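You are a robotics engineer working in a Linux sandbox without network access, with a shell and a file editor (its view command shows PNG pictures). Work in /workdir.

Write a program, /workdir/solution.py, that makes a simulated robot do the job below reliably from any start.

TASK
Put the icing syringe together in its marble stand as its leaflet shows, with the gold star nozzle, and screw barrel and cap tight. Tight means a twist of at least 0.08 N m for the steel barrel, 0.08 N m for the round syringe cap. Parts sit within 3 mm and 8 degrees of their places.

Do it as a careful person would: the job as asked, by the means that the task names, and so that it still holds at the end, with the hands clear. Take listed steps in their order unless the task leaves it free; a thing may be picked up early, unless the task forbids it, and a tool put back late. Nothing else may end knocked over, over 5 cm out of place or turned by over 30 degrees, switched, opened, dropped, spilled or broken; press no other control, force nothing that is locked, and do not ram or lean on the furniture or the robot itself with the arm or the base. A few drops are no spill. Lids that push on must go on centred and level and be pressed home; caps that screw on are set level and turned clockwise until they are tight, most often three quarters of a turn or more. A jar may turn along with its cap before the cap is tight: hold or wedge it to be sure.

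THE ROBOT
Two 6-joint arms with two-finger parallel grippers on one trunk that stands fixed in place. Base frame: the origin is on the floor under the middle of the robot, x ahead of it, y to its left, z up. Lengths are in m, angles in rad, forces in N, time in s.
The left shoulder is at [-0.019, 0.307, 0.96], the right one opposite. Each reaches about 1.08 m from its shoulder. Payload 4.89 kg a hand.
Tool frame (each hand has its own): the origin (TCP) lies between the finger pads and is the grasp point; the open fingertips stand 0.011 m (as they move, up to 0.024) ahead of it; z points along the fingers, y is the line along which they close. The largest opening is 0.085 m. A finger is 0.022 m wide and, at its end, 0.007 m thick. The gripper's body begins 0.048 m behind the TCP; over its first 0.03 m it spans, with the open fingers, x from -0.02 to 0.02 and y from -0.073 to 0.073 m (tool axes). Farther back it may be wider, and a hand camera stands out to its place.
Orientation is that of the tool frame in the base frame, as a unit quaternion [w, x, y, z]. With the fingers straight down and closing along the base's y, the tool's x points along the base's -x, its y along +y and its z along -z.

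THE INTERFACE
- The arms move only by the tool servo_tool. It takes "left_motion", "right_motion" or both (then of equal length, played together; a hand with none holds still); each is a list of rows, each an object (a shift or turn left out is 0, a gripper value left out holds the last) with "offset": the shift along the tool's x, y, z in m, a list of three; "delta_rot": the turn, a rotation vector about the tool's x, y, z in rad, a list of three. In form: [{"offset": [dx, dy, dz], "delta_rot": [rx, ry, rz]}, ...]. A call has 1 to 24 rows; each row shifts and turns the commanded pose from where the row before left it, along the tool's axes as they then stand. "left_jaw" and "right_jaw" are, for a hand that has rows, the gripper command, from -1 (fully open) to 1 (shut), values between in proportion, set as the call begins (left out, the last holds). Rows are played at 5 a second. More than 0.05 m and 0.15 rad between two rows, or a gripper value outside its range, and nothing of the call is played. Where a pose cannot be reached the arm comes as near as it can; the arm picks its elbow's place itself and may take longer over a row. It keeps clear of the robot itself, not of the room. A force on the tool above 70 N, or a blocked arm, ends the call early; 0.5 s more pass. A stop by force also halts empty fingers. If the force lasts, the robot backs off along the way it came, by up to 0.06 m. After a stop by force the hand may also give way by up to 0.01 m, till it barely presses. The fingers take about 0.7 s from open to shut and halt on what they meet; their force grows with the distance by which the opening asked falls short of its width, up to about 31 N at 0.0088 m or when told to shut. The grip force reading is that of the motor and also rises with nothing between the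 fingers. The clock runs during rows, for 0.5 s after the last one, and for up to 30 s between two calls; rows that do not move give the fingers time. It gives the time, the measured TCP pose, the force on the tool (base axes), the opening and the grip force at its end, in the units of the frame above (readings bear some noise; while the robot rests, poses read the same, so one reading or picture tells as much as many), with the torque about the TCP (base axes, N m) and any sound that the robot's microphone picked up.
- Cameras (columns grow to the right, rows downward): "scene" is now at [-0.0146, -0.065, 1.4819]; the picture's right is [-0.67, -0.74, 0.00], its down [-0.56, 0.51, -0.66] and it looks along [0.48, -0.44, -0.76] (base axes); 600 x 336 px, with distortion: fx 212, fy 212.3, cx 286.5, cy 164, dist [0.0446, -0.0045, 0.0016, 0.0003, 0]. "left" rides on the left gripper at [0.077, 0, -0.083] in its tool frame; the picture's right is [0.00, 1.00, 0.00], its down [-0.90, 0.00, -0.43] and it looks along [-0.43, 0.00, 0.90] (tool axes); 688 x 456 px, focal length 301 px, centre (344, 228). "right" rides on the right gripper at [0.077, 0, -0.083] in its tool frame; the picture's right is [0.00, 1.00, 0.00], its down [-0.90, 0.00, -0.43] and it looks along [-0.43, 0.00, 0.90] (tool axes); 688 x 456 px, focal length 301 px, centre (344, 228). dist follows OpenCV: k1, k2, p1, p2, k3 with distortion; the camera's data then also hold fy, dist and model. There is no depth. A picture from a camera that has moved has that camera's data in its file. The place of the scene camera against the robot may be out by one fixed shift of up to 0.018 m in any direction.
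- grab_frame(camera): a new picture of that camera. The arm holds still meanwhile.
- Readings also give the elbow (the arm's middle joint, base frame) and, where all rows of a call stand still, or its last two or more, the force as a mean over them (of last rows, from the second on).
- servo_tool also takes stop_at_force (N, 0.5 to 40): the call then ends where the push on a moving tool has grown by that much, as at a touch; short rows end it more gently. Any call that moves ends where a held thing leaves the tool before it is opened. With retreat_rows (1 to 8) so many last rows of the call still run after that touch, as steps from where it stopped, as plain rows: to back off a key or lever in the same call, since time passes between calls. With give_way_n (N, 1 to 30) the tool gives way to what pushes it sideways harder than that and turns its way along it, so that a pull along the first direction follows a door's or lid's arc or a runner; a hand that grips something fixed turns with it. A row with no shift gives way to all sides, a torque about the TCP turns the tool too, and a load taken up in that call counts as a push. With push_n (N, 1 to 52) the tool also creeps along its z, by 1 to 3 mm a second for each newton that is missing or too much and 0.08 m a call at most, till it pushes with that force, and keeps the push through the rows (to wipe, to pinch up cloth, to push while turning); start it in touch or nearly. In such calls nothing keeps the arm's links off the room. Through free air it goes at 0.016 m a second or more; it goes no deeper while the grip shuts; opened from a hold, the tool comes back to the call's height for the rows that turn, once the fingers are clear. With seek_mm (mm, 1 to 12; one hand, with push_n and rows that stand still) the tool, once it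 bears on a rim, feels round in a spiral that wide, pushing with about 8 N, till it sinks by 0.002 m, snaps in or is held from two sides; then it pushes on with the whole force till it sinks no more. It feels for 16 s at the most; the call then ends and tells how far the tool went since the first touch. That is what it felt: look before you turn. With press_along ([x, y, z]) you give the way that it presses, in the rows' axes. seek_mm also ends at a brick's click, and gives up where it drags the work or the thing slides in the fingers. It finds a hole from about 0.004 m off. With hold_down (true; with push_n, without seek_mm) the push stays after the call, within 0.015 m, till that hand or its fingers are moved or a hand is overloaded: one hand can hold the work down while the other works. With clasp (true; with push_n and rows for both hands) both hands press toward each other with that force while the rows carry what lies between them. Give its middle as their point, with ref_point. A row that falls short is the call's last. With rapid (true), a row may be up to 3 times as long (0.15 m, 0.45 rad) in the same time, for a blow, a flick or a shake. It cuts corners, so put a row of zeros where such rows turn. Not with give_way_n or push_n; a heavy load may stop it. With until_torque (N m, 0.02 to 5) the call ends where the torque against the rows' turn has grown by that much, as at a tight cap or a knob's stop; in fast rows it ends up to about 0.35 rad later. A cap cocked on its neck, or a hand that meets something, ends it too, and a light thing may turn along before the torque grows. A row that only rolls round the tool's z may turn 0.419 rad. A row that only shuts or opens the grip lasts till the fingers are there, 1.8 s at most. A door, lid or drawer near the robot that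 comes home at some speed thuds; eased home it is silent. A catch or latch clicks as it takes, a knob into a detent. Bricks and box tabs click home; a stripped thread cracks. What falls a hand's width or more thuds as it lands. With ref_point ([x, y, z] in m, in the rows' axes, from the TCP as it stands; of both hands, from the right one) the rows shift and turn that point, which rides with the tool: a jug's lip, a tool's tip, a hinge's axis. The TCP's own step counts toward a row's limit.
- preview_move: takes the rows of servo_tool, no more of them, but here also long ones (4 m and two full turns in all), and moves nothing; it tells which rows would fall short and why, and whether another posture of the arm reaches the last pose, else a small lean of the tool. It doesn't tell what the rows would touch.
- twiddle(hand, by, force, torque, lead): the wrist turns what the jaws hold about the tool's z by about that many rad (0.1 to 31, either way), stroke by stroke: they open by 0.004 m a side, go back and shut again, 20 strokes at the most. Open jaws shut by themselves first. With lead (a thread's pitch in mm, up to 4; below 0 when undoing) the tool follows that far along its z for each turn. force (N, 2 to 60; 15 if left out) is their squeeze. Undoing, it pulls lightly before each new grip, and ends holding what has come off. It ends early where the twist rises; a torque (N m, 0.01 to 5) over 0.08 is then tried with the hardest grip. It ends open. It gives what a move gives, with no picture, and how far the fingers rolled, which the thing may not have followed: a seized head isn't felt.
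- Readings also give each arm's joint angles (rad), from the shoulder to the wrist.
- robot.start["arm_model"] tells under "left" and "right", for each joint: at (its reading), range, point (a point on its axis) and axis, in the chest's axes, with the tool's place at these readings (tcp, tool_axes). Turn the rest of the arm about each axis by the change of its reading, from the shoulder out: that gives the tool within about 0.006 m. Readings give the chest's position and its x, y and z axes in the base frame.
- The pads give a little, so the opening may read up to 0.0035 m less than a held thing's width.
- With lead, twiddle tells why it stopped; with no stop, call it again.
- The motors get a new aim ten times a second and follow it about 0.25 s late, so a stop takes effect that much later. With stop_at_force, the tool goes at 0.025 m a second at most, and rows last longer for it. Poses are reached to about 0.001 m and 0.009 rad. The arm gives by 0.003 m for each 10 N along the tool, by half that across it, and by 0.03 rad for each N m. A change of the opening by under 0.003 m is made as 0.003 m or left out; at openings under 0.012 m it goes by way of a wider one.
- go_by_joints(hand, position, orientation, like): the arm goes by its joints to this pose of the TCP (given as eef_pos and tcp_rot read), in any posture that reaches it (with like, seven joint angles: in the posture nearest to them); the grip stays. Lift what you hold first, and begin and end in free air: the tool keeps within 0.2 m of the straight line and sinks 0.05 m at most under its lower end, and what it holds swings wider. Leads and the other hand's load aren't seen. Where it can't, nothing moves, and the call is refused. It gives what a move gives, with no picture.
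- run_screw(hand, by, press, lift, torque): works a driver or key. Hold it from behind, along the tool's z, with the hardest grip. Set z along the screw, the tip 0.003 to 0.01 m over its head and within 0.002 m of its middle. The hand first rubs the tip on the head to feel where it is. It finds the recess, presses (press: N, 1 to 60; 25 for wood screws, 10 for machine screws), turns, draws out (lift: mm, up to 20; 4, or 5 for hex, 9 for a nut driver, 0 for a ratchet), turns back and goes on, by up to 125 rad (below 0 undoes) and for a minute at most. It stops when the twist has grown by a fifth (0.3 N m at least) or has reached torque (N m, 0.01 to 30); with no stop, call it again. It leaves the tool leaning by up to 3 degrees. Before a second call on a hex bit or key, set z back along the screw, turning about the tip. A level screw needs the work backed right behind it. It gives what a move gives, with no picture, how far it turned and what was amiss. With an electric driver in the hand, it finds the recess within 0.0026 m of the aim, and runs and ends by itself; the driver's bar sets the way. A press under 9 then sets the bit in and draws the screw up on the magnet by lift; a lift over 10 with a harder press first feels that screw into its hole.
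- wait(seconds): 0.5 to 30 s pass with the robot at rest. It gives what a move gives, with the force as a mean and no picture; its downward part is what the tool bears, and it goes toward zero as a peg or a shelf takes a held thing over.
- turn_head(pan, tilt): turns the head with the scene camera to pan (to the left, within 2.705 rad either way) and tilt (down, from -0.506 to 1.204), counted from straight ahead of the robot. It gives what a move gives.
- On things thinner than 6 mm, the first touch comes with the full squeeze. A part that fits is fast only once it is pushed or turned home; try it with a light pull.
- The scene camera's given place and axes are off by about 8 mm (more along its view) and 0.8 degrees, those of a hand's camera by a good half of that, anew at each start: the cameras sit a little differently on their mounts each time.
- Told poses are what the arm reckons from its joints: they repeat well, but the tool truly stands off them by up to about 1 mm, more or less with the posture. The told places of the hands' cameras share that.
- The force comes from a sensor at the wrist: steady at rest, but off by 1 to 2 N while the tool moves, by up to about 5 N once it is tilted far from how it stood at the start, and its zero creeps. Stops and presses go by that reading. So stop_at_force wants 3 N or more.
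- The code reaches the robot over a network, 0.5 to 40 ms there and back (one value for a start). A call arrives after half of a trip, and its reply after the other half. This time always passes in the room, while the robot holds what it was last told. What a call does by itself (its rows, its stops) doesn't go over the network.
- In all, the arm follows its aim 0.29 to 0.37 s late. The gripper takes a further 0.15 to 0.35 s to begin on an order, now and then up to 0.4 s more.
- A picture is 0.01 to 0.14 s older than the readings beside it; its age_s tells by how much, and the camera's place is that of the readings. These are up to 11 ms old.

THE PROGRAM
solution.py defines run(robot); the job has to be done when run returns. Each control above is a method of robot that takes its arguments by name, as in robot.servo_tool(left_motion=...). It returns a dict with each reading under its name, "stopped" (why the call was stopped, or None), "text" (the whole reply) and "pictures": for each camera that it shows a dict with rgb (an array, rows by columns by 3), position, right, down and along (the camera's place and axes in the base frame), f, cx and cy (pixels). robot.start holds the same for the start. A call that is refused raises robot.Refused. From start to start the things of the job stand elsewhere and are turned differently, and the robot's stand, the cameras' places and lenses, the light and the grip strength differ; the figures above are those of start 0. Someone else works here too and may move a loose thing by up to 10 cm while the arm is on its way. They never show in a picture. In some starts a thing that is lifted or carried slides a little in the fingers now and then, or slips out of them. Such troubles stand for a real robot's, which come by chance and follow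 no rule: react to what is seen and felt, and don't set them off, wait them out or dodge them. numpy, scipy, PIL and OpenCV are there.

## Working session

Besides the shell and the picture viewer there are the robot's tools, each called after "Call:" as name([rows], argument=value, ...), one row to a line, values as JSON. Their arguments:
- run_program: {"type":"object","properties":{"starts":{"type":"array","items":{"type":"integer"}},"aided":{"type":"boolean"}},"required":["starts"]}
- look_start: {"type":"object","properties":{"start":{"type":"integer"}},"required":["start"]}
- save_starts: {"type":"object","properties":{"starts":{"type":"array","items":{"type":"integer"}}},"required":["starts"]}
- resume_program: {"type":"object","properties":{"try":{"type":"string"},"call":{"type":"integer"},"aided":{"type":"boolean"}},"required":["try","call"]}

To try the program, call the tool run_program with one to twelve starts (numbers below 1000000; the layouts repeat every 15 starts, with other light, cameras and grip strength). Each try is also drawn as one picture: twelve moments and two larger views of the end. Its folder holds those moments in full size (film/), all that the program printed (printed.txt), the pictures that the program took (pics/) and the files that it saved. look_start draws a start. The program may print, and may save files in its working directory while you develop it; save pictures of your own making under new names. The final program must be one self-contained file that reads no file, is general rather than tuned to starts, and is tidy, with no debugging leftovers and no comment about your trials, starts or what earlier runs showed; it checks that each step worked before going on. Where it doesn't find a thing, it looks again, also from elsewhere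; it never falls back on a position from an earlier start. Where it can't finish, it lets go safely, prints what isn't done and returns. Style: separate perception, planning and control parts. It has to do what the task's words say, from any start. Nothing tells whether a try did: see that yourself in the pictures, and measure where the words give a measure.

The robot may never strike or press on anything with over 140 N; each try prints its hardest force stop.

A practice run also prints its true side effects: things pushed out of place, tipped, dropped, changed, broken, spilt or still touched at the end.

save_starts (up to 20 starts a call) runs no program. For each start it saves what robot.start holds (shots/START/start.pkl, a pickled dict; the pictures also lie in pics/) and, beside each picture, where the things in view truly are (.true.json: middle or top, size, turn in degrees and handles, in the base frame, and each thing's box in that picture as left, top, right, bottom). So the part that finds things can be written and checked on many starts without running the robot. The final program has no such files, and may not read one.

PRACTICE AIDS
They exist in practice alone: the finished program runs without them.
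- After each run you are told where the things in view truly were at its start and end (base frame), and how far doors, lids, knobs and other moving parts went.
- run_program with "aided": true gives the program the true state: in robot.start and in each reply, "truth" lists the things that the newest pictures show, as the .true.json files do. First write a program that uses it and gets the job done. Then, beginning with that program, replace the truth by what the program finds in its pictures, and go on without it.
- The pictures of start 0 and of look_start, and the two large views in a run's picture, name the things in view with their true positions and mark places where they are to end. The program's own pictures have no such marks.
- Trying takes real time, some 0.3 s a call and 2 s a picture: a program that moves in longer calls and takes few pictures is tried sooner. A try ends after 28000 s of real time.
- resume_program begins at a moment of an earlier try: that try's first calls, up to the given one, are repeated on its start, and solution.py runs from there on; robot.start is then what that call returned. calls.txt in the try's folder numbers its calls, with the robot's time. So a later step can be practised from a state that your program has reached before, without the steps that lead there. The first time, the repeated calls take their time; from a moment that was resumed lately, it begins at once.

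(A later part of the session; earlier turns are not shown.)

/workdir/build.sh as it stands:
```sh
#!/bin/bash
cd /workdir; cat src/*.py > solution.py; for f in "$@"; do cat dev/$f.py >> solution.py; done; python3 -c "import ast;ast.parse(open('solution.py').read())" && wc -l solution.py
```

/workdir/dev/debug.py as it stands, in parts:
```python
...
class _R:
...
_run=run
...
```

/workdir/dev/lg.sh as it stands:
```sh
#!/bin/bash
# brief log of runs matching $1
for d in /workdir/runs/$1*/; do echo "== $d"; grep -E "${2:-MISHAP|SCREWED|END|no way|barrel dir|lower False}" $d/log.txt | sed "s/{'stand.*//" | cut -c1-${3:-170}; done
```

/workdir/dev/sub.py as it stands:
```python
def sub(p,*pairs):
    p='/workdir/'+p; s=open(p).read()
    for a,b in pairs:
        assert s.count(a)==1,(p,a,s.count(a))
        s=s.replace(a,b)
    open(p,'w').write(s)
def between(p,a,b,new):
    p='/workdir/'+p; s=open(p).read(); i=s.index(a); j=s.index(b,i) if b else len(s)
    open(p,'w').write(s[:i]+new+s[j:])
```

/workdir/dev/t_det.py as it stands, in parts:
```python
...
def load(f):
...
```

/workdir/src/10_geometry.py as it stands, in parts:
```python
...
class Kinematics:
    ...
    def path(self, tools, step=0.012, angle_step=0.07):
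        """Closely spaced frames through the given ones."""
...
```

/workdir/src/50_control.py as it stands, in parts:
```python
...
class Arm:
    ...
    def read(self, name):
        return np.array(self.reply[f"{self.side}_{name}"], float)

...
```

Call:
run_program(starts=[110,111,112,113,114,115,116,117,118,119,120,121], aided=true)

```text
start 110: the program ran to its end; ended at 467 s after 241 calls; force stops 0; side effects: none; picture: runs/033_start110/film.png
truly, at the start (base frame, m): marble syringe stand middle [0.567, -0.481, 0.765], turned 175.0 degrees; six-sided collar middle [0.429, -0.379, 0.754], turned 151.0 degrees; star nozzle middle [0.535, -0.374, 0.759], turned -85.0 degrees; plunger middle [0.72, -0.669, 0.809], turned 23.0 degrees; steel barrel middle [0.423, -0.559, 0.762], turned -61.0 degrees; round syringe cap middle [0.52, -0.635, 0.749], turned 180.0 degrees; hulled strawberry middle [0.465, -0.821, 0.761], turned -90.0 degrees; hulled strawberry middle [0.525, -0.821, 0.761], turned 120.0 degrees; hulled strawberry middle [0.465, -0.875, 0.761], turned -20.0 degrees; hulled strawberry middle [0.525, -0.875, 0.761], turned -170.0 degrees; strawberry plate middle [0.495, -0.875, 0.744], turned -90.0 degrees; hulled strawberry middle [0.465, -0.929, 0.761], turned 50.0 degrees; hulled strawberry middle [0.525, -0.929, 0.761], turned -100.0 degrees; small red velvet cake middle [0.67, -0.885, 0.787], turned -90.0 degrees; nozzle block middle [0.655, -0.36, 0.758], turned -90.0 degrees; plain nozzle middle [0.685, -0.36, 0.767], turned -90.0 degrees
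truly, at the end (base frame, m): marble syringe stand middle [0.567, -0.481, 0.765], turned 175.0 degrees; six-sided collar middle [0.567, -0.481, 0.79], turned 172.0 degrees; star nozzle middle [0.567, -0.48, 0.771], turned -153.0 degrees; plunger middle [0.567, -0.481, 0.86], turned 15.0 degrees; steel barrel middle [0.567, -0.481, 0.833], turned -55.0 degrees; round syringe cap middle [0.567, -0.481, 0.881], turned 6.0 degrees; plain nozzle middle [0.685, -0.36, 0.767], turned -90.0 degrees; nozzle block middle [0.655, -0.36, 0.758], turned -90.0 degrees; icing syringe leaflet middle [0.894, -0.563, 0.873], turned -91.0 degrees
The syringe is assembled; barrel and cap are tight.

start 111: the program ran to its end; ended at 484 s after 269 calls; force stops 0; side effects: none; picture: runs/033_start111/film.png
truly, at the start (base frame, m): marble syringe stand middle [0.784, 0.032, 0.765], turned 148.0 degrees; six-sided collar middle [0.612, 0.021, 0.754], turned 41.0 degrees; star nozzle middle [0.737, 0.135, 0.759], turned 131.0 degrees; plunger middle [0.902, -0.177, 0.809], turned -169.0 degrees; steel barrel middle [0.668, -0.073, 0.762], turned -6.0 degrees; round syringe cap middle [0.503, 0.033, 0.749], turned 11.0 degrees; plain nozzle middle [0.668, 0.159, 0.767], turned -45.0 degrees; nozzle block middle [0.647, 0.138, 0.758], turned -45.0 degrees; icing syringe leaflet middle [0.928, 0.178, 0.873], turned -41.0 degrees; hulled strawberry middle [0.839, -0.322, 0.761], turned -45.0 degrees
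truly, at the end (base frame, m): marble syringe stand middle [0.784, 0.032, 0.765], turned 147.0 degrees; six-sided collar middle [0.784, 0.032, 0.79], turned 24.0 degrees; star nozzle middle [0.784, 0.032, 0.771], turned 164.0 degrees; plunger middle [0.784, 0.032, 0.86], turned -172.0 degrees; steel barrel middle [0.784, 0.032, 0.833], turned -22.0 degrees; round syringe cap middle [0.784, 0.032, 0.881], turned -159.0 degrees; plain nozzle middle [0.668, 0.159, 0.767], turned -45.0 degrees; nozzle block middle [0.647, 0.138, 0.758], turned -45.0 degrees; icing syringe leaflet middle [0.928, 0.178, 0.873], turned -41.0 degrees; hulled strawberry middle [0.881, -0.28, 0.761], turned 165.0 degrees
Looking again: the fingers touched something beside the collar.
The syringe is assembled; barrel and cap are tight.

start 112: the program ran to its end; ended at 531 s after 287 calls; force stops 0; side effects: none; picture: runs/033_start112/film.png
truly, at the start (base frame, m): marble syringe stand middle [0.846, -0.17, 0.765], turned 114.0 degrees; six-sided collar middle [0.618, -0.01, 0.754], turned -71.0 degrees; star nozzle middle [0.611, 0.107, 0.759], turned 128.0 degrees; plunger middle [0.871, -0.005, 0.809], turned -96.0 degrees; steel barrel middle [0.85, 0.133, 0.762], turned 125.0 degrees; round syringe cap middle [0.742, -0.056, 0.749], turned 120.0 degrees; plain nozzle middle [0.739, 0.159, 0.767], turned -45.0 degrees; nozzle block middle [0.718, 0.138, 0.758], turned -45.0 degrees; hulled strawberry middle [0.909, -0.322, 0.761], turned -45.0 degrees; hulled strawberry middle [0.952, -0.28, 0.761], turned 165.0 degrees; hulled strawberry middle [0.948, -0.361, 0.761], turned 25.0 degrees; strawberry plate middle [0.969, -0.339, 0.744], turned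 -45.0 degrees; hulled strawberry middle [0.99, -0.318, 0.761], turned -125.0 degrees; icing syringe leaflet middle [1.053, 0.181, 0.873], turned -51.0 degrees; hulled strawberry middle [0.986, -0.399, 0.761], turned 95.0 degrees
truly, at the end (base frame, m): marble syringe stand middle [0.846, -0.17, 0.765], turned 114.0 degrees; six-sided collar middle [0.846, -0.17, 0.79], turned -69.0 degrees; star nozzle middle [0.846, -0.17, 0.771], turned 19.0 degrees; plunger middle [0.846, -0.171, 0.86], turned -109.0 degrees; steel barrel middle [0.846, -0.17, 0.833], turned 108.0 degrees; round syringe cap middle [0.846, -0.17, 0.881], turned -37.0 degrees; hulled strawberry middle [0.952, -0.28, 0.761], turned 165.0 degrees; hulled strawberry middle [0.909, -0.322, 0.761], turned -45.0 degrees; hulled strawberry middle [0.99, -0.318, 0.761], turned -125.0 degrees; hulled strawberry middle [0.948, -0.361, 0.761], turned 25.0 degrees; strawberry plate middle [0.969, -0.339, 0.744], turned -45.0 degrees; small red velvet cake middle [1.1, -0.223, 0.787], turned -45.0 degrees; hulled strawberry middle [1.028, -0.356, 0.761], turned -55.0 degrees; hulled strawberry middle [0.986, -0.399, 0.761], turned 95.0 degrees; plain nozzle middle [0.739, 0.159, 0.767], turned -45.0 degrees; nozzle block middle [0.718, 0.138, 0.758], turned -45.0 degrees
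Looking again: the star nozzle is no longer where it was.
The syringe is assembled; barrel and cap are tight.

start 113: the program ran to its end; ended at 511 s after 249 calls; force stops 0; side effects: none; picture: runs/033_start113/film.png
truly, at the start (base frame, m): marble syringe stand middle [0.755, -0.04, 0.765], turned 133.0 degrees; six-sided collar middle [0.631, -0.017, 0.754], turned -138.0 degrees; star nozzle middle [0.863, -0.165, 0.759], turned 135.0 degrees; plunger middle [0.854, 0.122, 0.809], turned -117.0 degrees; steel barrel middle [0.71, -0.177, 0.762], turned 110.0 degrees; round syringe cap middle [0.91, -0.087, 0.749], turned 81.0 degrees; plain nozzle middle [0.704, 0.124, 0.767], turned -45.0 degrees; nozzle block middle [0.682, 0.103, 0.758], turned -45.0 degrees; hulled strawberry middle [0.874, -0.358, 0.761], turned -45.0 degrees
truly, at the end (base frame, m): marble syringe stand middle [0.755, -0.04, 0.765], turned 133.0 degrees; six-sided collar middle [0.755, -0.04, 0.79], turned -110.0 degrees; plunger middle [0.755, -0.04, 0.86], turned -129.0 degrees; steel barrel middle [0.755, -0.04, 0.833], turned 112.0 degrees; round syringe cap middle [0.755, -0.04, 0.881], turned -144.0 degrees; plain nozzle middle [0.704, 0.124, 0.767], turned -45.0 degrees; nozzle block middle [0.682, 0.103, 0.758], turned -45.0 degrees; icing syringe leaflet middle [0.996, 0.183, 0.873], turned -43.0 degrees; hulled strawberry middle [0.916, -0.315, 0.761], turned 165.0 degrees; hulled strawberry middle [0.874, -0.358, 0.761], turned -45.0 degrees
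The syringe is assembled; barrel and cap are tight.

start 114: the program ran to its end; ended at 456 s after 240 calls; force stops 0; side effects: none; picture: runs/033_start114/film.png
truly, at the start (base frame, m): marble syringe stand middle [0.833, -0.052, 0.765], turned -64.0 degrees; six-sided collar middle [0.67, -0.248, 0.754], turned -69.0 degrees; star nozzle middle [0.838, -0.224, 0.759], turned 60.0 degrees; plunger middle [0.783, -0.186, 0.809], turned -113.0 degrees; steel barrel middle [0.755, -0.334, 0.762], turned -81.0 degrees; round syringe cap middle [0.575, -0.088, 0.749], turned -111.0 degrees; plain nozzle middle [0.704, 0.053, 0.767], turned -45.0 degrees; nozzle block middle [0.682, 0.032, 0.758], turned -45.0 degrees; hulled strawberry middle [0.874, -0.429, 0.761], turned -45.0 degrees; hulled strawberry middle [0.916, -0.386, 0.761], turned 165.0 degrees; hulled strawberry middle [0.912, -0.467, 0.761], turned 25.0 degrees; strawberry plate middle [0.933, -0.445, 0.744], turned -45.0 degrees; hulled strawberry middle [0.955, -0.424, 0.761], turned -125.0 degrees; icing syringe leaflet middle [1.007, 0.073, 0.873], turned -46.0 degrees; hulled strawberry middle [0.95, -0.505, 0.761], turned 95.0 degrees; hulled strawberry middle [0.993, -0.462, 0.761], turned -55.0 degrees
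truly, at the end (base frame, m): marble syringe stand middle [0.833, -0.052, 0.765], turned -64.0 degrees; six-sided collar middle [0.833, -0.052, 0.79], turned -67.0 degrees; star nozzle middle [0.833, -0.052, 0.771], turned 12.0 degrees; plunger middle [0.833, -0.052, 0.86], turned -112.0 degrees; steel barrel middle [0.833, -0.052, 0.833], turned -8.0 degrees; round syringe cap middle [0.833, -0.052, 0.881], turned 52.0 degrees; plain nozzle middle [0.704, 0.053, 0.767], turned -45.0 degrees; icing syringe leaflet middle [1.007, 0.073, 0.873], turned -46.0 degrees; nozzle block middle [0.682, 0.032, 0.758], turned -45.0 degrees
The syringe is assembled; barrel and cap are tight.

start 115: the program ran to its end; ended at 468 s after 242 calls; force stops 0; side effects: none; picture: runs/033_start115/film.png
truly, at the start (base frame, m): marble syringe stand middle [0.785, -0.047, 0.765], turned 132.0 degrees; six-sided collar middle [0.533, -0.041, 0.754], turned 76.0 degrees; star nozzle middle [0.626, -0.1, 0.759], turned -89.0 degrees; plunger middle [0.611, -0.006, 0.809], turned 140.0 degrees; steel barrel middle [0.746, -0.23, 0.762], turned 56.0 degrees; round syringe cap middle [0.889, -0.144, 0.749], turned -16.0 degrees; plain nozzle middle [0.668, 0.159, 0.767], turned -45.0 degrees; nozzle block middle [0.647, 0.138, 0.758], turned -45.0 degrees; hulled strawberry middle [0.839, -0.322, 0.761], turned -45.0 degrees; icing syringe leaflet middle [0.913, 0.176, 0.873], turned -47.0 degrees; hulled strawberry middle [0.877, -0.361, 0.761], turned 25.0 degrees; hulled strawberry middle [0.915, -0.399, 0.761], turned 95.0 degrees; hulled strawberry middle [0.881, -0.28, 0.761], turned 165.0 degrees; strawberry plate middle [0.898, -0.339, 0.744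], turned -45.0 degrees; hulled strawberry middle [0.919, -0.318, 0.761], turned -125.0 degrees; hulled strawberry middle [0.957, -0.356, 0.761], turned -55.0 degrees
truly, at the end (base frame, m): marble syringe stand middle [0.785, -0.047, 0.765], turned 132.0 degrees; six-sided collar middle [0.785, -0.047, 0.79], turned 9.0 degrees; star nozzle middle [0.785, -0.047, 0.771], turned -85.0 degrees; plunger middle [0.785, -0.047, 0.86], turned 134.0 degrees; steel barrel middle [0.785, -0.047, 0.833], turned 23.0 degrees; round syringe cap middle [0.785, -0.047, 0.881], turned 171.0 degrees; icing syringe leaflet middle [0.913, 0.176, 0.873], turned -47.0 degrees; plain nozzle middle [0.668, 0.159, 0.767], turned -45.0 degrees; nozzle block middle [0.647, 0.138, 0.758], turned -45.0 degrees; hulled strawberry middle [0.881, -0.28, 0.761], turned 165.0 degrees; small red velvet cake middle [1.029, -0.223, 0.787], turned -45.0 degrees; hulled strawberry middle [0.839, -0.322, 0.761], turned -45.0 degrees; hulled strawberry middle [0.919, -0.318, 0.761], turned -125.0 degrees; strawberry plate middle [0.898, -0.339, 0.744], turned -45.0 degrees; hulled strawberry middle [0.877, -0.361, 0.761], turned 25.0 degrees
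The syringe is assembled; barrel and cap are tight.

start 116: the program ran to its end; ended at 490 s after 246 calls; force stops 0; side effects: none; picture: runs/033_start116/film.png
truly, at the start (base frame, m): marble syringe stand middle [0.746, -0.053, 0.765], turned 66.0 degrees; six-sided collar middle [0.558, 0.01, 0.754], turned 45.0 degrees; star nozzle middle [0.621, -0.094, 0.759], turned -22.0 degrees; plunger middle [0.885, -0.016, 0.809], turned -95.0 degrees; steel barrel middle [0.849, -0.213, 0.762], turned -25.0 degrees; round syringe cap middle [0.918, -0.114, 0.749], turned -54.0 degrees; plain nozzle middle [0.704, 0.124, 0.767], turned -45.0 degrees; nozzle block middle [0.682, 0.103, 0.758], turned -45.0 degrees
truly, at the end (base frame, m): marble syringe stand middle [0.746, -0.053, 0.765], turned 66.0 degrees; six-sided collar middle [0.746, -0.053, 0.79], turned 63.0 degrees; star nozzle middle [0.746, -0.052, 0.771], turned -34.0 degrees; plunger middle [0.746, -0.052, 0.86], turned -85.0 degrees; steel barrel middle [0.746, -0.053, 0.833], turned -27.0 degrees; round syringe cap middle [0.746, -0.053, 0.881], turned 134.0 degrees; plain nozzle middle [0.704, 0.124, 0.767], turned -45.0 degrees; nozzle block middle [0.682, 0.103, 0.758], turned -45.0 degrees; icing syringe leaflet middle [1.023, 0.106, 0.873], turned -42.0 degrees; hulled strawberry middle [0.916, -0.315, 0.761], turned 165.0 degrees; hulled strawberry middle [0.874, -0.358, 0.761], turned -45.0 degrees
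The syringe is assembled; barrel and cap are tight.

start 117: the program ran to its end; ended at 524 s after 275 calls; force stops 0; side effects: none; picture: runs/033_start117/film.png
truly, at the start (base frame, m): marble syringe stand middle [0.629, -0.519, 0.765], turned -155.0 degrees; six-sided collar middle [0.637, -0.4, 0.754], turned -89.0 degrees; star nozzle middle [0.514, -0.348, 0.759], turned -157.0 degrees; plunger middle [0.68, -0.668, 0.809], turned -174.0 degrees; steel barrel middle [0.469, -0.497, 0.762], turned 109.0 degrees; round syringe cap middle [0.505, -0.663, 0.749], turned 129.0 degrees; hulled strawberry middle [0.465, -0.771, 0.761], turned -90.0 degrees; hulled strawberry middle [0.525, -0.771, 0.761], turned 120.0 degrees; hulled strawberry middle [0.465, -0.825, 0.761], turned -20.0 degrees; hulled strawberry middle [0.525, -0.825, 0.761], turned -170.0 degrees; strawberry plate middle [0.495, -0.825, 0.744], turned -90.0 degrees; hulled strawberry middle [0.465, -0.879, 0.761], turned 50.0 degrees; hulled strawberry middle [0.525, -0.879, 0.761], turned -100.0 degrees
truly, at the end (base frame, m): marble syringe stand middle [0.629, -0.519, 0.765], turned -155.0 degrees; six-sided collar middle [0.629, -0.519, 0.79], turned 22.0 degrees; star nozzle middle [0.629, -0.519, 0.771], turned -154.0 degrees; plunger middle [0.629, -0.519, 0.86], turned 168.0 degrees; steel barrel middle [0.629, -0.519, 0.833], turned -42.0 degrees; round syringe cap middle [0.629, -0.519, 0.881], turned -64.0 degrees; icing syringe leaflet middle [0.874, -0.563, 0.873], turned -87.0 degrees; plain nozzle middle [0.685, -0.31, 0.767], turned -90.0 degrees; nozzle block middle [0.655, -0.31, 0.758], turned -90.0 degrees; hulled strawberry middle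 [0.525, -0.771, 0.761], turned 120.0 degrees; small red velvet cake middle [0.67, -0.835, 0.787], turned -90.0 degrees; hulled strawberry middle [0.465, -0.771, 0.761], turned -90.0 degrees; hulled strawberry middle [0.525, -0.825, 0.761], turned -170.0 degrees
Looking again: the cap is no longer where it was.
The syringe is assembled; barrel and cap are tight.

start 118: the program did not end by itself; ended at 59 s after 33 calls; force stops 0; side effects: none; picture: runs/033_start118/film.png
truly, at the start (base frame, m): marble syringe stand middle [0.863, -0.164, 0.765], turned 41.0 degrees; six-sided collar middle [0.518, -0.04, 0.754], turned 89.0 degrees; star nozzle middle [0.627, -0.041, 0.759], turned -17.0 degrees; plunger middle [0.725, -0.288, 0.809], turned 74.0 degrees; steel barrel middle [0.725, -0.125, 0.762], turned -167.0 degrees; round syringe cap middle [0.655, -0.219, 0.749], turned 152.0 degrees; plain nozzle middle [0.633, 0.124, 0.767], turned -45.0 degrees; nozzle block middle [0.612, 0.103, 0.758], turned -45.0 degrees; hulled strawberry middle [0.803, -0.357, 0.761], turned -45.0 degrees; hulled strawberry middle [0.842, -0.396, 0.761], turned 25.0 degrees; hulled strawberry middle [0.846, -0.315, 0.761], turned 165.0 degrees; strawberry plate middle [0.863, -0.374, 0.744], turned -45.0 degrees; hulled strawberry middle [0.88, -0.434, 0.761], turned 95.0 degrees; icing syringe leaflet middle [0.931, 0.107, 0.873], turned -31.0 degrees; hulled strawberry middle [0.884, -0.353, 0.761], turned -125.0 degrees
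truly, at the end (base frame, m): marble syringe stand middle [0.863, -0.164, 0.765], turned 41.0 degrees; six-sided collar middle [0.518, -0.04, 0.754], turned 89.0 degrees; star nozzle middle [0.627, -0.041, 0.759], turned -17.0 degrees; plunger middle [0.725, -0.288, 0.809], turned 74.0 degrees; steel barrel middle [0.725, -0.125, 0.762], turned -167.0 degrees; round syringe cap middle [0.655, -0.219, 0.749], turned 152.0 degrees; hulled strawberry middle [0.846, -0.315, 0.761], turned 165.0 degrees; small red velvet cake middle [0.994, -0.258, 0.787], turned -45.0 degrees; hulled strawberry middle [0.884, -0.353, 0.761], turned -125.0 degrees; hulled strawberry middle [0.803, -0.357, 0.761], turned -45.0 degrees; strawberry plate middle [0.863, -0.374, 0.744], turned -45.0 degrees; hulled strawberry middle [0.842, -0.396, 0.761], turned 25.0 degrees; hulled strawberry middle [0.922, -0.391, 0.761], turned -55.0 degrees; icing syringe leaflet middle [0.931, 0.107, 0.873], turned -31.0 degrees; hulled strawberry middle [0.88, -0.434, 0.761], turned 95.0 degrees; plain nozzle middle [0.633, 0.124, 0.767], turned -45.0 degrees

start 119: the program ran to its end; ended at 576 s after 295 calls; force stops 0; side effects: none; picture: runs/033_start119/film.png
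truly, at the start (base frame, m): marble syringe stand middle [0.763, 0.063, 0.765], turned -4.0 degrees; six-sided collar middle [0.541, 0.054, 0.754], turned -113.0 degrees; star nozzle middle [0.66, -0.096, 0.759], turned -178.0 degrees; plunger middle [0.593, 0.0, 0.809], turned -30.0 degrees; steel barrel middle [0.967, -0.068, 0.762], turned -60.0 degrees; round syringe cap middle [0.747, -0.193, 0.749], turned 83.0 degrees; plain nozzle middle [0.704, 0.194, 0.767], turned -45.0 degrees; nozzle block middle [0.682, 0.173, 0.758], turned -45.0 degrees
truly, at the end (base frame, m): marble syringe stand middle [0.763, 0.063, 0.765], turned -4.0 degrees; six-sided collar middle [0.763, 0.063, 0.79], turned -127.0 degrees; star nozzle middle [0.764, 0.063, 0.771], turned -177.0 degrees; plunger middle [0.764, 0.062, 0.86], turned -43.0 degrees; steel barrel middle [0.763, 0.063, 0.833], turned -26.0 degrees; round syringe cap middle [0.763, 0.063, 0.881], turned -110.0 degrees; plain nozzle middle [0.704, 0.194, 0.767], turned -45.0 degrees; nozzle block middle [0.682, 0.173, 0.758], turned -45.0 degrees; icing syringe leaflet middle [1.029, 0.153, 0.873], turned -45.0 degrees; hulled strawberry middle [0.916, -0.245, 0.761], turned 165.0 degrees; hulled strawberry middle [0.874, -0.287, 0.761], turned -45.0 degrees
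Looking again: the barrel is no longer where it was.
The syringe is assembled; barrel and cap are tight.

start 120: the program did not end by itself; ended at 52 s after 30 calls; force stops 0; side effects: none; picture: runs/033_start120/film.png
truly, at the start (base frame, m): marble syringe stand middle [0.597, -0.551, 0.765], turned -5.0 degrees; six-sided collar middle [0.568, -0.368, 0.754], turned 111.0 degrees; star nozzle middle [0.455, -0.335, 0.759], turned 81.0 degrees; plunger middle [0.737, -0.519, 0.809], turned -121.0 degrees; steel barrel middle [0.509, -0.447, 0.762], turned -180.0 degrees; round syringe cap middle [0.699, -0.665, 0.749], turned -60.0 degrees
truly, at the end (base frame, m): marble syringe stand middle [0.597, -0.551, 0.765], turned -5.0 degrees; six-sided collar middle [0.568, -0.368, 0.754], turned 111.0 degrees; star nozzle middle [0.455, -0.335, 0.759], turned 81.0 degrees; plunger middle [0.737, -0.519, 0.809], turned -121.0 degrees; steel barrel middle [0.509, -0.447, 0.762], turned -180.0 degrees; round syringe cap middle [0.699, -0.665, 0.749], turned -60.0 degrees; hulled strawberry middle [0.575, -0.771, 0.761], turned 120.0 degrees; nozzle block middle [0.705, -0.31, 0.758], turned -90.0 degrees; plain nozzle middle [0.735, -0.31, 0.767], turned -90.0 degrees; hulled strawberry middle [0.515, -0.771, 0.761], turned -90.0 degrees; hulled strawberry middle [0.575, -0.825, 0.761], turned -170.0 degrees; icing syringe leaflet middle [0.947, -0.524, 0.873], turned -75.0 degrees; hulled strawberry middle [0.515, -0.825, 0.761], turned -20.0 degrees; strawberry plate middle [0.545, -0.825, 0.744], turned -90.0 degrees; small red velvet cake middle [0.72, -0.835, 0.787], turned -90.0 degrees; hulled strawberry middle [0.575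, -0.879, 0.761], turned -100.0 degrees

start 121: the program ran to its end; ended at 536 s after 287 calls; force stops 0; side effects: none; picture: runs/033_start121/film.png
truly, at the start (base frame, m): marble syringe stand middle [0.865, -0.088, 0.765], turned -70.0 degrees; six-sided collar middle [0.709, -0.323, 0.754], turned 32.0 degrees; star nozzle middle [0.774, 0.085, 0.759], turned 133.0 degrees; plunger middle [0.796, -0.276, 0.809], turned -147.0 degrees; steel barrel middle [0.581, -0.091, 0.762], turned 179.0 degrees; round syringe cap middle [0.647, -0.173, 0.749], turned 137.0 degrees; plain nozzle middle [0.668, 0.089, 0.767], turned -45.0 degrees; nozzle block middle [0.647, 0.067, 0.758], turned -45.0 degrees; icing syringe leaflet middle [0.978, 0.091, 0.873], turned -43.0 degrees; hulled strawberry middle [0.839, -0.393, 0.761], turned -45.0 degrees
truly, at the end (base frame, m): marble syringe stand middle [0.865, -0.088, 0.765], turned -70.0 degrees; six-sided collar middle [0.865, -0.088, 0.79], turned 47.0 degrees; star nozzle middle [0.865, -0.088, 0.771], turned 122.0 degrees; plunger middle [0.865, -0.089, 0.86], turned -133.0 degrees; steel barrel middle [0.865, -0.088, 0.833], turned 32.0 degrees; round syringe cap middle [0.865, -0.088, 0.881], turned -32.0 degrees; icing syringe leaflet middle [0.978, 0.091, 0.873], turned -43.0 degrees; plain nozzle middle [0.668, 0.089, 0.767], turned -45.0 degrees; nozzle block middle [0.647, 0.067, 0.758], turned -45.0 degrees; small red velvet cake middle [1.029, -0.293, 0.787], turned -45.0 degrees; strawberry plate middle [0.898, -0.41, 0.744], turned -45.0 degrees
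Looking again: the cap is no longer where it was.
The syringe is assembled; barrel and cap are tight.
```

```bash
cd /workdir; for s in 118 120; do ls -la runs/033_start$s; cat runs/033_start$s/printed.txt; tail -4 runs/033_start$s/calls.txt; done; free -m; df -h /tmp /workdir; cat /sys/fs/cgroup/memory.max /sys/fs/cgroup/memory.peak /sys/fs/cgroup/memory.events 2>/dev/null; dmesg 2>/dev/null | tail; du -sh /tmp runs; ps aux --sort=-rss | head -5
```

```text
total 1596
drwxr-xr-x   4 agent agent    4096 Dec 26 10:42 .
drwxr-xr-x 122 agent agent    4096 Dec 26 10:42 ..
-rw-r--r--   1 agent agent     696 Jan  1  1970 calls.txt
drwxr-xr-x   2 agent agent    4096 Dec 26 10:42 film
-rw-r--r--   1 agent agent 1504874 Jan  1  1970 film.png
drwxr-xr-x   2 agent agent    4096 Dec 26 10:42 pics
-rw-r--r--   1 agent agent       0 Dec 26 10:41 printed.txt
-rw-r--r--   1 agent agent  104927 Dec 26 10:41 solution.py
30 48.5 s preview_move
31 54.0 s servo_tool
32 59.2 s servo_tool
33 59.2 s grab_frame
total 1556
drwxr-xr-x   4 agent agent    4096 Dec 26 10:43 .
drwxr-xr-x 122 agent agent    4096 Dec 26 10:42 ..
-rw-r--r--   1 agent agent     635 Jan  1  1970 calls.txt
drwxr-xr-x   2 agent agent    4096 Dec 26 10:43 film
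-rw-r--r--   1 agent agent 1465594 Jan  1  1970 film.png
drwxr-xr-x   2 agent agent    4096 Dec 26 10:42 pics
-rw-r--r--   1 agent agent       0 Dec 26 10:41 printed.txt
-rw-r--r--   1 agent agent  104927 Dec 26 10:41 solution.py
27 31.4 s servo_tool
28 31.4 s grab_frame
29 46.8 s preview_move
30 52.2 s servo_tool
               total        used        free      shared  buff/cache   available
Mem:            3984         367        3033          13         820        3616
Swap:              0           0           0
Filesystem      Size  Used Avail Use% Mounted on
/dev/vda        252G   13G   69G  16% /
/dev/vda        252G   13G   69G  16% /
532M	/tmp
9.9G	runs
USER       PID %CPU %MEM    VSZ   RSS TTY      STAT START   TIME COMMAND
root         1  0.3  0.3  66952 14892 ?        S<Ll 01:33   1:56 /process_api --firecracker-init --addr 0.0.0.0:2024 --max-ws-buffer-size 32768 --block-local-connections --log-vsock-port 5002 --control-vsock-port 5001 --listen-vsock-port 2024 --tcp-readiness-only --auth-required
agent     9252  0.0  0.1   7112  4232 ?        R    10:51   0:00 ps aux --sort=-rss
agent      446  0.0  0.0   6200  3460 ?        Ss   01:34   0:00 bash /dev/fd/3du: cannot read directory '/tmp/bash_tool_fe6f6ddc-4010-413d-8594-35b1c660cfe2': Permission denied
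```

```bash
cd /workdir
cat > dev/record.py <<'E'

# ---- records every reply (development only) ----
import pickle as _pk2, resource as _rs
class _Rec:
    def __init__(s,r):
        s.r=r; s.start=r.start; s.Refused=r.Refused; s.f=open('replies.pkl','wb'); _pk2.dump(dict(r.start),s.f)
    def __getattr__(s,n):
        def f(**k):
            try: g=getattr(s.r,n)(**k)
            except s.Refused as e:
                _pk2.dump((n,k,str(e)),s.f); raise
            _pk2.dump((n,k,{a:b for a,b in g.items() if a!='pictures' or n=='grab_frame'}),s.f); s.f.flush()
            return g
        return f
_run2=run
def run(robot):
    a=_rs.getrusage(0).ru_maxrss//1024
    _run2(_Rec(robot)); print('rss at start',a,'peak',_rs.getrusage(0).ru_maxrss//1024)
E
./build.sh record; rm /tmp/hover*.pkl; (for i in $(seq 1 200); do ps -eo rss,nlwp,cmd --sort=-rss | head -4 | tail -3 | cut -c1-120; free -m | sed -n 2p; sleep 2; done > /tmp/mem.txt 2>&1 &) 
```

```text
2007 solution.py
```

Call:
run_program(starts=[118,120], aided=true)

```text
start 118: the program ran to its end; ended at 478 s after 287 calls; force stops 0; side effects: none; picture: runs/034_start118/film.png
truly, at the start (base frame, m): marble syringe stand middle [0.863, -0.164, 0.765], turned 41.0 degrees; six-sided collar middle [0.518, -0.04, 0.754], turned 89.0 degrees; star nozzle middle [0.627, -0.041, 0.759], turned -17.0 degrees; plunger middle [0.725, -0.288, 0.809], turned 74.0 degrees; steel barrel middle [0.725, -0.125, 0.762], turned -167.0 degrees; round syringe cap middle [0.655, -0.219, 0.749], turned 152.0 degrees; plain nozzle middle [0.633, 0.124, 0.767], turned -45.0 degrees; nozzle block middle [0.612, 0.103, 0.758], turned -45.0 degrees; hulled strawberry middle [0.803, -0.357, 0.761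], turned -45.0 degrees; hulled strawberry middle [0.842, -0.396, 0.761], turned 25.0 degrees; hulled strawberry middle [0.846, -0.315, 0.761], turned 165.0 degrees; strawberry plate middle [0.863, -0.374, 0.744], turned -45.0 degrees; hulled strawberry middle [0.88, -0.434, 0.761], turned 95.0 degrees; icing syringe leaflet middle [0.931, 0.107, 0.873], turned -31.0 degrees; hulled strawberry middle [0.884, -0.353, 0.761], turned -125.0 degrees
truly, at the end (base frame, m): marble syringe stand middle [0.863, -0.164, 0.765], turned 41.0 degrees; six-sided collar middle [0.862, -0.163, 0.79], turned 41.0 degrees; star nozzle middle [0.862, -0.163, 0.771], turned -45.0 degrees; plunger middle [0.725, -0.288, 0.809], turned 74.0 degrees; steel barrel middle [0.862, -0.163, 0.837], turned 178.0 degrees; round syringe cap middle [0.655, -0.219, 0.749], turned 152.0 degrees; hulled strawberry middle [0.846, -0.315, 0.761], turned 165.0 degrees; hulled strawberry middle [0.803, -0.357, 0.761], turned -45.0 degrees; small red velvet cake middle [0.994, -0.258, 0.787], turned -45.0 degrees; hulled strawberry middle [0.884, -0.353, 0.761], turned -125.0 degrees; hulled strawberry middle [0.842, -0.396, 0.761], turned 25.0 degrees; strawberry plate middle [0.863, -0.374, 0.744], turned -45.0 degrees; icing syringe leaflet middle [0.931, 0.107, 0.873], turned -31.0 degrees; hulled strawberry middle [0.922, -0.391, 0.761], turned -55.0 degrees; hulled strawberry middle [0.88, -0.434, 0.761], turned 95.0 degrees; plain nozzle middle [0.633, 0.124, 0.767], turned -45.0 degrees
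Looking again: there is no room to turn the barrel.
Looking again: there is no room to turn the barrel.
Looking again: there is no room to turn the barrel.
Looking again: there is no room to turn the barrel.
Looking again: there is no room to turn the barrel.
Giving up: there is no room to turn the barrel.
Not done: barrel, plunger, cap.
rss at start 101 peak 550

start 120: the program ran to its end; ended at 446 s after 237 calls; force stops 0; side effects: none; picture: runs/034_start120/film.png
truly, at the start (base frame, m): marble syringe stand middle [0.597, -0.551, 0.765], turned -5.0 degrees; six-sided collar middle [0.568, -0.368, 0.754], turned 111.0 degrees; star nozzle middle [0.455, -0.335, 0.759], turned 81.0 degrees; plunger middle [0.737, -0.519, 0.809], turned -121.0 degrees; steel barrel middle [0.509, -0.447, 0.762], turned -180.0 degrees; round syringe cap middle [0.699, -0.665, 0.749], turned -60.0 degrees
truly, at the end (base frame, m): marble syringe stand middle [0.597, -0.551, 0.765], turned -5.0 degrees; six-sided collar middle [0.597, -0.551, 0.79], turned 52.0 degrees; star nozzle middle [0.598, -0.551, 0.771], turned 80.0 degrees; plunger middle [0.597, -0.55, 0.86], turned -131.0 degrees; steel barrel middle [0.597, -0.551, 0.833], turned 83.0 degrees; round syringe cap middle [0.597, -0.551, 0.881], turned -170.0 degrees; hulled strawberry middle [0.575, -0.771, 0.761], turned 120.0 degrees; hulled strawberry middle [0.515, -0.771, 0.761], turned -90.0 degrees; plain nozzle middle [0.735, -0.31, 0.767], turned -90.0 degrees; nozzle block middle [0.705, -0.31, 0.758], turned -90.0 degrees; hulled strawberry middle [0.515, -0.825, 0.761], turned -20.0 degrees; icing syringe leaflet middle [0.947, -0.524, 0.873], turned -75.0 degrees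; small red velvet cake middle [0.72, -0.835, 0.787], turned -90.0 degrees; strawberry plate middle [0.545, -0.825, 0.744], turned -90.0 degrees; hulled strawberry middle [0.515, -0.879, 0.761], turned 50.0 degrees
The syringe is assembled; barrel and cap are tight.
rss at start 101 peak 544
```

```bash
sed -n 120,135p /tmp/mem.txt; grep Mem /tmp/mem.txt | awk '{print $3}' | sort -n | tail -1; ls -la /workdir/runs/034*/
```

```text
Mem:            3984        1153        2258          13         810        2830
16248   49 /process_api --firecracker-init --addr 0.0.0.0:2024 --max-ws-buffer-size 32768 --block-local-connections --lo
Mem:            3984        1104        2415          13         701        2880
16292   49 /process_api --firecracker-init --addr 0.0.0.0:2024 --max-ws-buffer-size 32768 --block-local-connections --lo
Mem:            3984        1068        2448          13         704        2916
16284   49 /process_api --firecracker-init --addr 0.0.0.0:2024 --max-ws-buffer-size 32768 --block-local-connections --lo
Mem:            3984         878        2637          13         705        3106
16284   49 /process_api --firecracker-init --addr 0.0.0.0:2024 --max-ws-buffer-size 32768 --block-local-connections --lo
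1180
/workdir/runs/034_start118/:
total 68648
drwxr-xr-x   4 agent agent     4096 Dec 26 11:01 .
drwxr-xr-x 124 agent agent     4096 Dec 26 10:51 ..
-rw-r--r--   1 agent agent     6645 Jan  1  1970 calls.txt
drwxr-xr-x   2 agent agent     4096 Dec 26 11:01 film
-rw-r--r--   1 agent agent  1694764 Jan  1  1970 film.png
drwxr-xr-x   2 agent agent     4096 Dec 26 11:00 pics
-rw-r--r--   1 agent agent      366 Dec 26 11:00 printed.txt
-rw-r--r--   1 agent agent 68468448 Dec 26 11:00 replies.pkl
-rw-r--r--   1 agent agent   100050 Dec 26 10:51 solution.py

/workdir/runs/034_start120/:
total 49224
drwxr-xr-x   4 agent agent     4096 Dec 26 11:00 .
drwxr-xr-x 124 agent agent     4096 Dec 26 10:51 ..
-rw-r--r--   1 agent agent     5358 Jan  1  1970 calls.txt
drwxr-xr-x   2 agent agent     4096 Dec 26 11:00 film
-rw-r--r--   1 agent agent  1651184 Jan  1  1970 film.png
drwxr-xr-x   2 agent agent     4096 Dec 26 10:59 pics
-rw-r--r--   1 agent agent       78 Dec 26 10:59 printed.txt
-rw-r--r--   1 agent agent 48619355 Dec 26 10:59 replies.pkl
-rw-r--r--   1 agent agent   100050 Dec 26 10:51 solution.py
```

View /tmp/m.png

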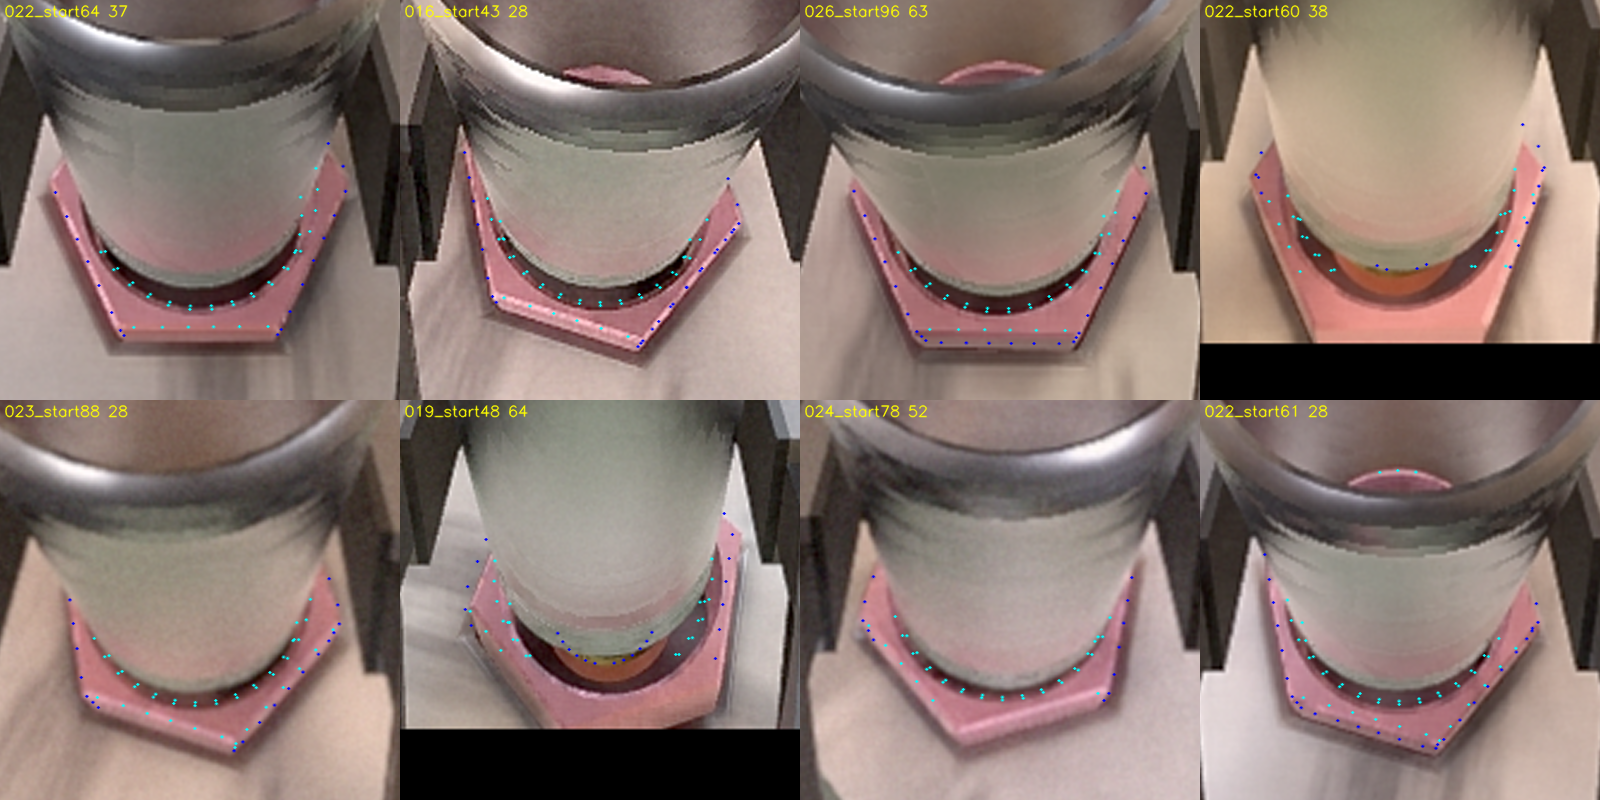

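```bash
cd /workdir; python3 - <<'E'
import pickle,numpy as np
f=open('runs/034_start118/replies.pkl','rb'); pickle.load(f)
for i in range(1,175):
    m,a,g=pickle.load(f)
    if i>=128: print(i,m,[len(v) if isinstance(v,list) else v for v in a.values()],g if isinstance(g,str) else (g.get('right_eef_pos'),g.get('stopped'),g['text'][:150].replace('\n',' ') if m=='preview_move' else ''))
E
```

```text
128 grab_frame ['left'] (None, None, '')
129 servo_tool [5.0, 18] ([0.3614, -0.6197, 1.1197], None, '')
130 grab_frame ['left'] (None, None, '')
131 servo_tool [2, 1.0] ([0.3614, -0.6198, 1.1197], None, '')
132 grab_frame ['left'] (None, None, '')
133 servo_tool [24] ([0.3614, -0.6198, 1.1197], None, '')
134 servo_tool [24] ([0.3614, -0.6197, 1.1197], None, '')
135 servo_tool [1] ([0.3614, -0.6198, 1.1197], None, '')
136 grab_frame ['left'] (None, None, '')
137 servo_tool [2] ([0.3614, -0.6197, 1.1197], None, '')
138 servo_tool [4.0, 11] ([0.3614, -0.6197, 1.1197], "stopped in row 10 (left hand): the force on the tool changed by as much as was asked; the commanded pose now lies on the row's line, as far along as the tool got", '')
139 servo_tool [2, -0.4117647058823528] ([0.3614, -0.6197, 1.1197], None, '')
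140 servo_tool [3] ([0.3615, -0.6197, 1.1197], None, '')
141 preview_move [24] (None, None, 'every row is in reach')
142 servo_tool [24, -0.6470588235294119] ([0.3613, -0.6197, 1.1198], None, '')
143 servo_tool [21, -0.6470588235294119] ([0.3613, -0.6198, 1.1197], None, '')
144 grab_frame ['left'] (None, None, '')
145 preview_move [24] (None, None, 'every row is in reach')
146 servo_tool [24, -0.6470588235294119] ([0.3614, -0.6197, 1.1197], None, '')
147 servo_tool [24, -0.6470588235294119] ([0.3613, -0.6198, 1.1197], None, '')
148 servo_tool [17, -0.6470588235294119] ([0.3613, -0.6198, 1.1197], None, '')
149 grab_frame ['left'] (None, None, '')
150 servo_tool [2, -0.9317647058823526] ([0.3614, -0.6196, 1.1197], None, '')
151 servo_tool [5.0, 13] ([0.3614, -0.6196, 1.1197], None, '')
152 preview_move [9] (None, None, 'every row is in reach')
153 servo_tool [10, -0.8823529411764706] ([0.3613, -0.6196, 1.1197], None, '')
154 preview_move [24] (None, None, 'left hand would fall short: row 9, 10, 11, 12, 13, 14, 15, 16, 17, 18, 19, 20, 21, 22, 23, 24 (row 9: joint 3 at its end (1 is at the shoulder); short')
155 preview_move [24] (None, None, 'left hand would fall short: row 10, 11, 12, 13, 14, 15, 16, 17, 18, 19, 20, 21, 22 (row 10: joint 3 at its end (1 is at the shoulder); short by 0.004 ')
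156 preview_move [24] (None, None, 'left hand would fall short: row 12, 13, 14, 15, 16, 17 (row 12: joint 3 at its end (1 is at the shoulder); short by 0.003 m and 0.122 rad; another pos')
157 preview_move [24] (None, None, 'every row is in reach')
158 servo_tool [24, -1.0] ([0.3613, -0.6196, 1.1197], None, '')
159 servo_tool [15, -1.0] ([0.3614, -0.6196, 1.1197], None, '')
160 grab_frame ['left'] (None, None, '')
161 preview_move [11] (None, None, 'every row is in reach')
162 servo_tool [12, -1.0] ([0.3614, -0.6195, 1.1197], None, '')
163 grab_frame ['left'] (None, None, '')
164 preview_move [9] (None, None, 'every row is in reach')
165 servo_tool [10, -1.0] ([0.3612, -0.6197, 1.1197], None, '')
166 grab_frame ['left'] (None, None, '')
167 preview_move [4] (None, None, 'every row is in reach')
168 servo_tool [5, -1.0] ([0.3614, -0.6196, 1.1196], None, '')
169 grab_frame ['left'] (None, None, '')
170 preview_move [8] (None, None, 'every row is in reach')
171 servo_tool [9, -1.0] ([0.3611, -0.6199, 1.1197], None, '')
172 grab_frame ['left'] (None, None, '')
173 preview_move [10] (None, None, 'every row is in reach')
174 servo_tool [11, -1.0] ([0.3613, -0.6198, 1.1197], None, '')
```

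```bash
cd /workdir; python3 - <<'E'
exec(open('dev/sub.py').read())
sub('dev/replay.py',("            if m!=n: raise End","            while m!=n and m=='servo_tool' and sum(len(v) for v in a.values() if isinstance(v,list))==1: m,a,g=pickle.load(s.f); s.n+=1\n            if m!=n: raise End"))
E
cat > dev/relog.py <<'E'
# replays a recorded run under the debug wrapper; writes log.txt and views.pkl into its folder
exec(open('/workdir/dev/replay.py').read().split("if __name__")[0])
exec(open('/workdir/dev/debug.py').read())
R=Fake(sys.argv[1]); os.chdir(os.path.dirname(R.f.name))
try: _run(_R(R))
except End as e: print('END',e)
open('log.txt','w').write('\n'.join(_LOG)+'\n'); _pk.dump(dict(views=_VIEWS,start=dict(R.start)),open('views.pkl','wb'))
E
python3 dev/relog.py 034_start118 | tail -5; dev/lg.sh 034_start118 "centre|TRANSFER|MISHAP|identify [0-9]|no way|PREVIEW" | cut -c1-170 | head -30
```

```text
Looking again: there is no room to turn the barrel.
Looking again: there is no room to turn the barrel.
Looking again: there is no room to turn the barrel.
Giving up: there is no room to turn the barrel.
Not done: barrel, plunger, cap.
== /workdir/runs/034_start118/
   9.0 centre [644.8, -93.3] right
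  32.3 identify 8 | lar 0.90 t0 [-0.7, -0.5, -0.0] T0 | zle 0.54 t0 [-0.6, -0.8, 0.5] T0 | rel 0.72 t89 [-1.6, 0.3, -0.1] T90 | ger 0.84 t0 [-1.2, 0.5, -0.0] T0 | cap 0.9
  63.2 TRANSFER collar right g0 final [28.6, -0.0, -0.0] [-18.7, -0.0, -0.0]
  94.6 TRANSFER star nozzle right g0 final [3.6, -0.0, -0.0] [-3.2, -0.0, -0.0]
 133.2 no way
 133.2 no way
 133.2 no way
 133.2 no way
 133.2 no way
 133.2 no way
 133.2 no way
 133.2 no way
 133.2 no way
 133.2 no way
 133.2 no way
 133.2 no way
 133.2 no way
 133.2 no way
 133.2 no way
 133.2 no way
 133.2 no way
 133.2 no way
 133.2 no way
 133.2 no way
 133.2 no way
 133.2 no way
 133.2 no way
 133.2 no way
 133.2 no way
```

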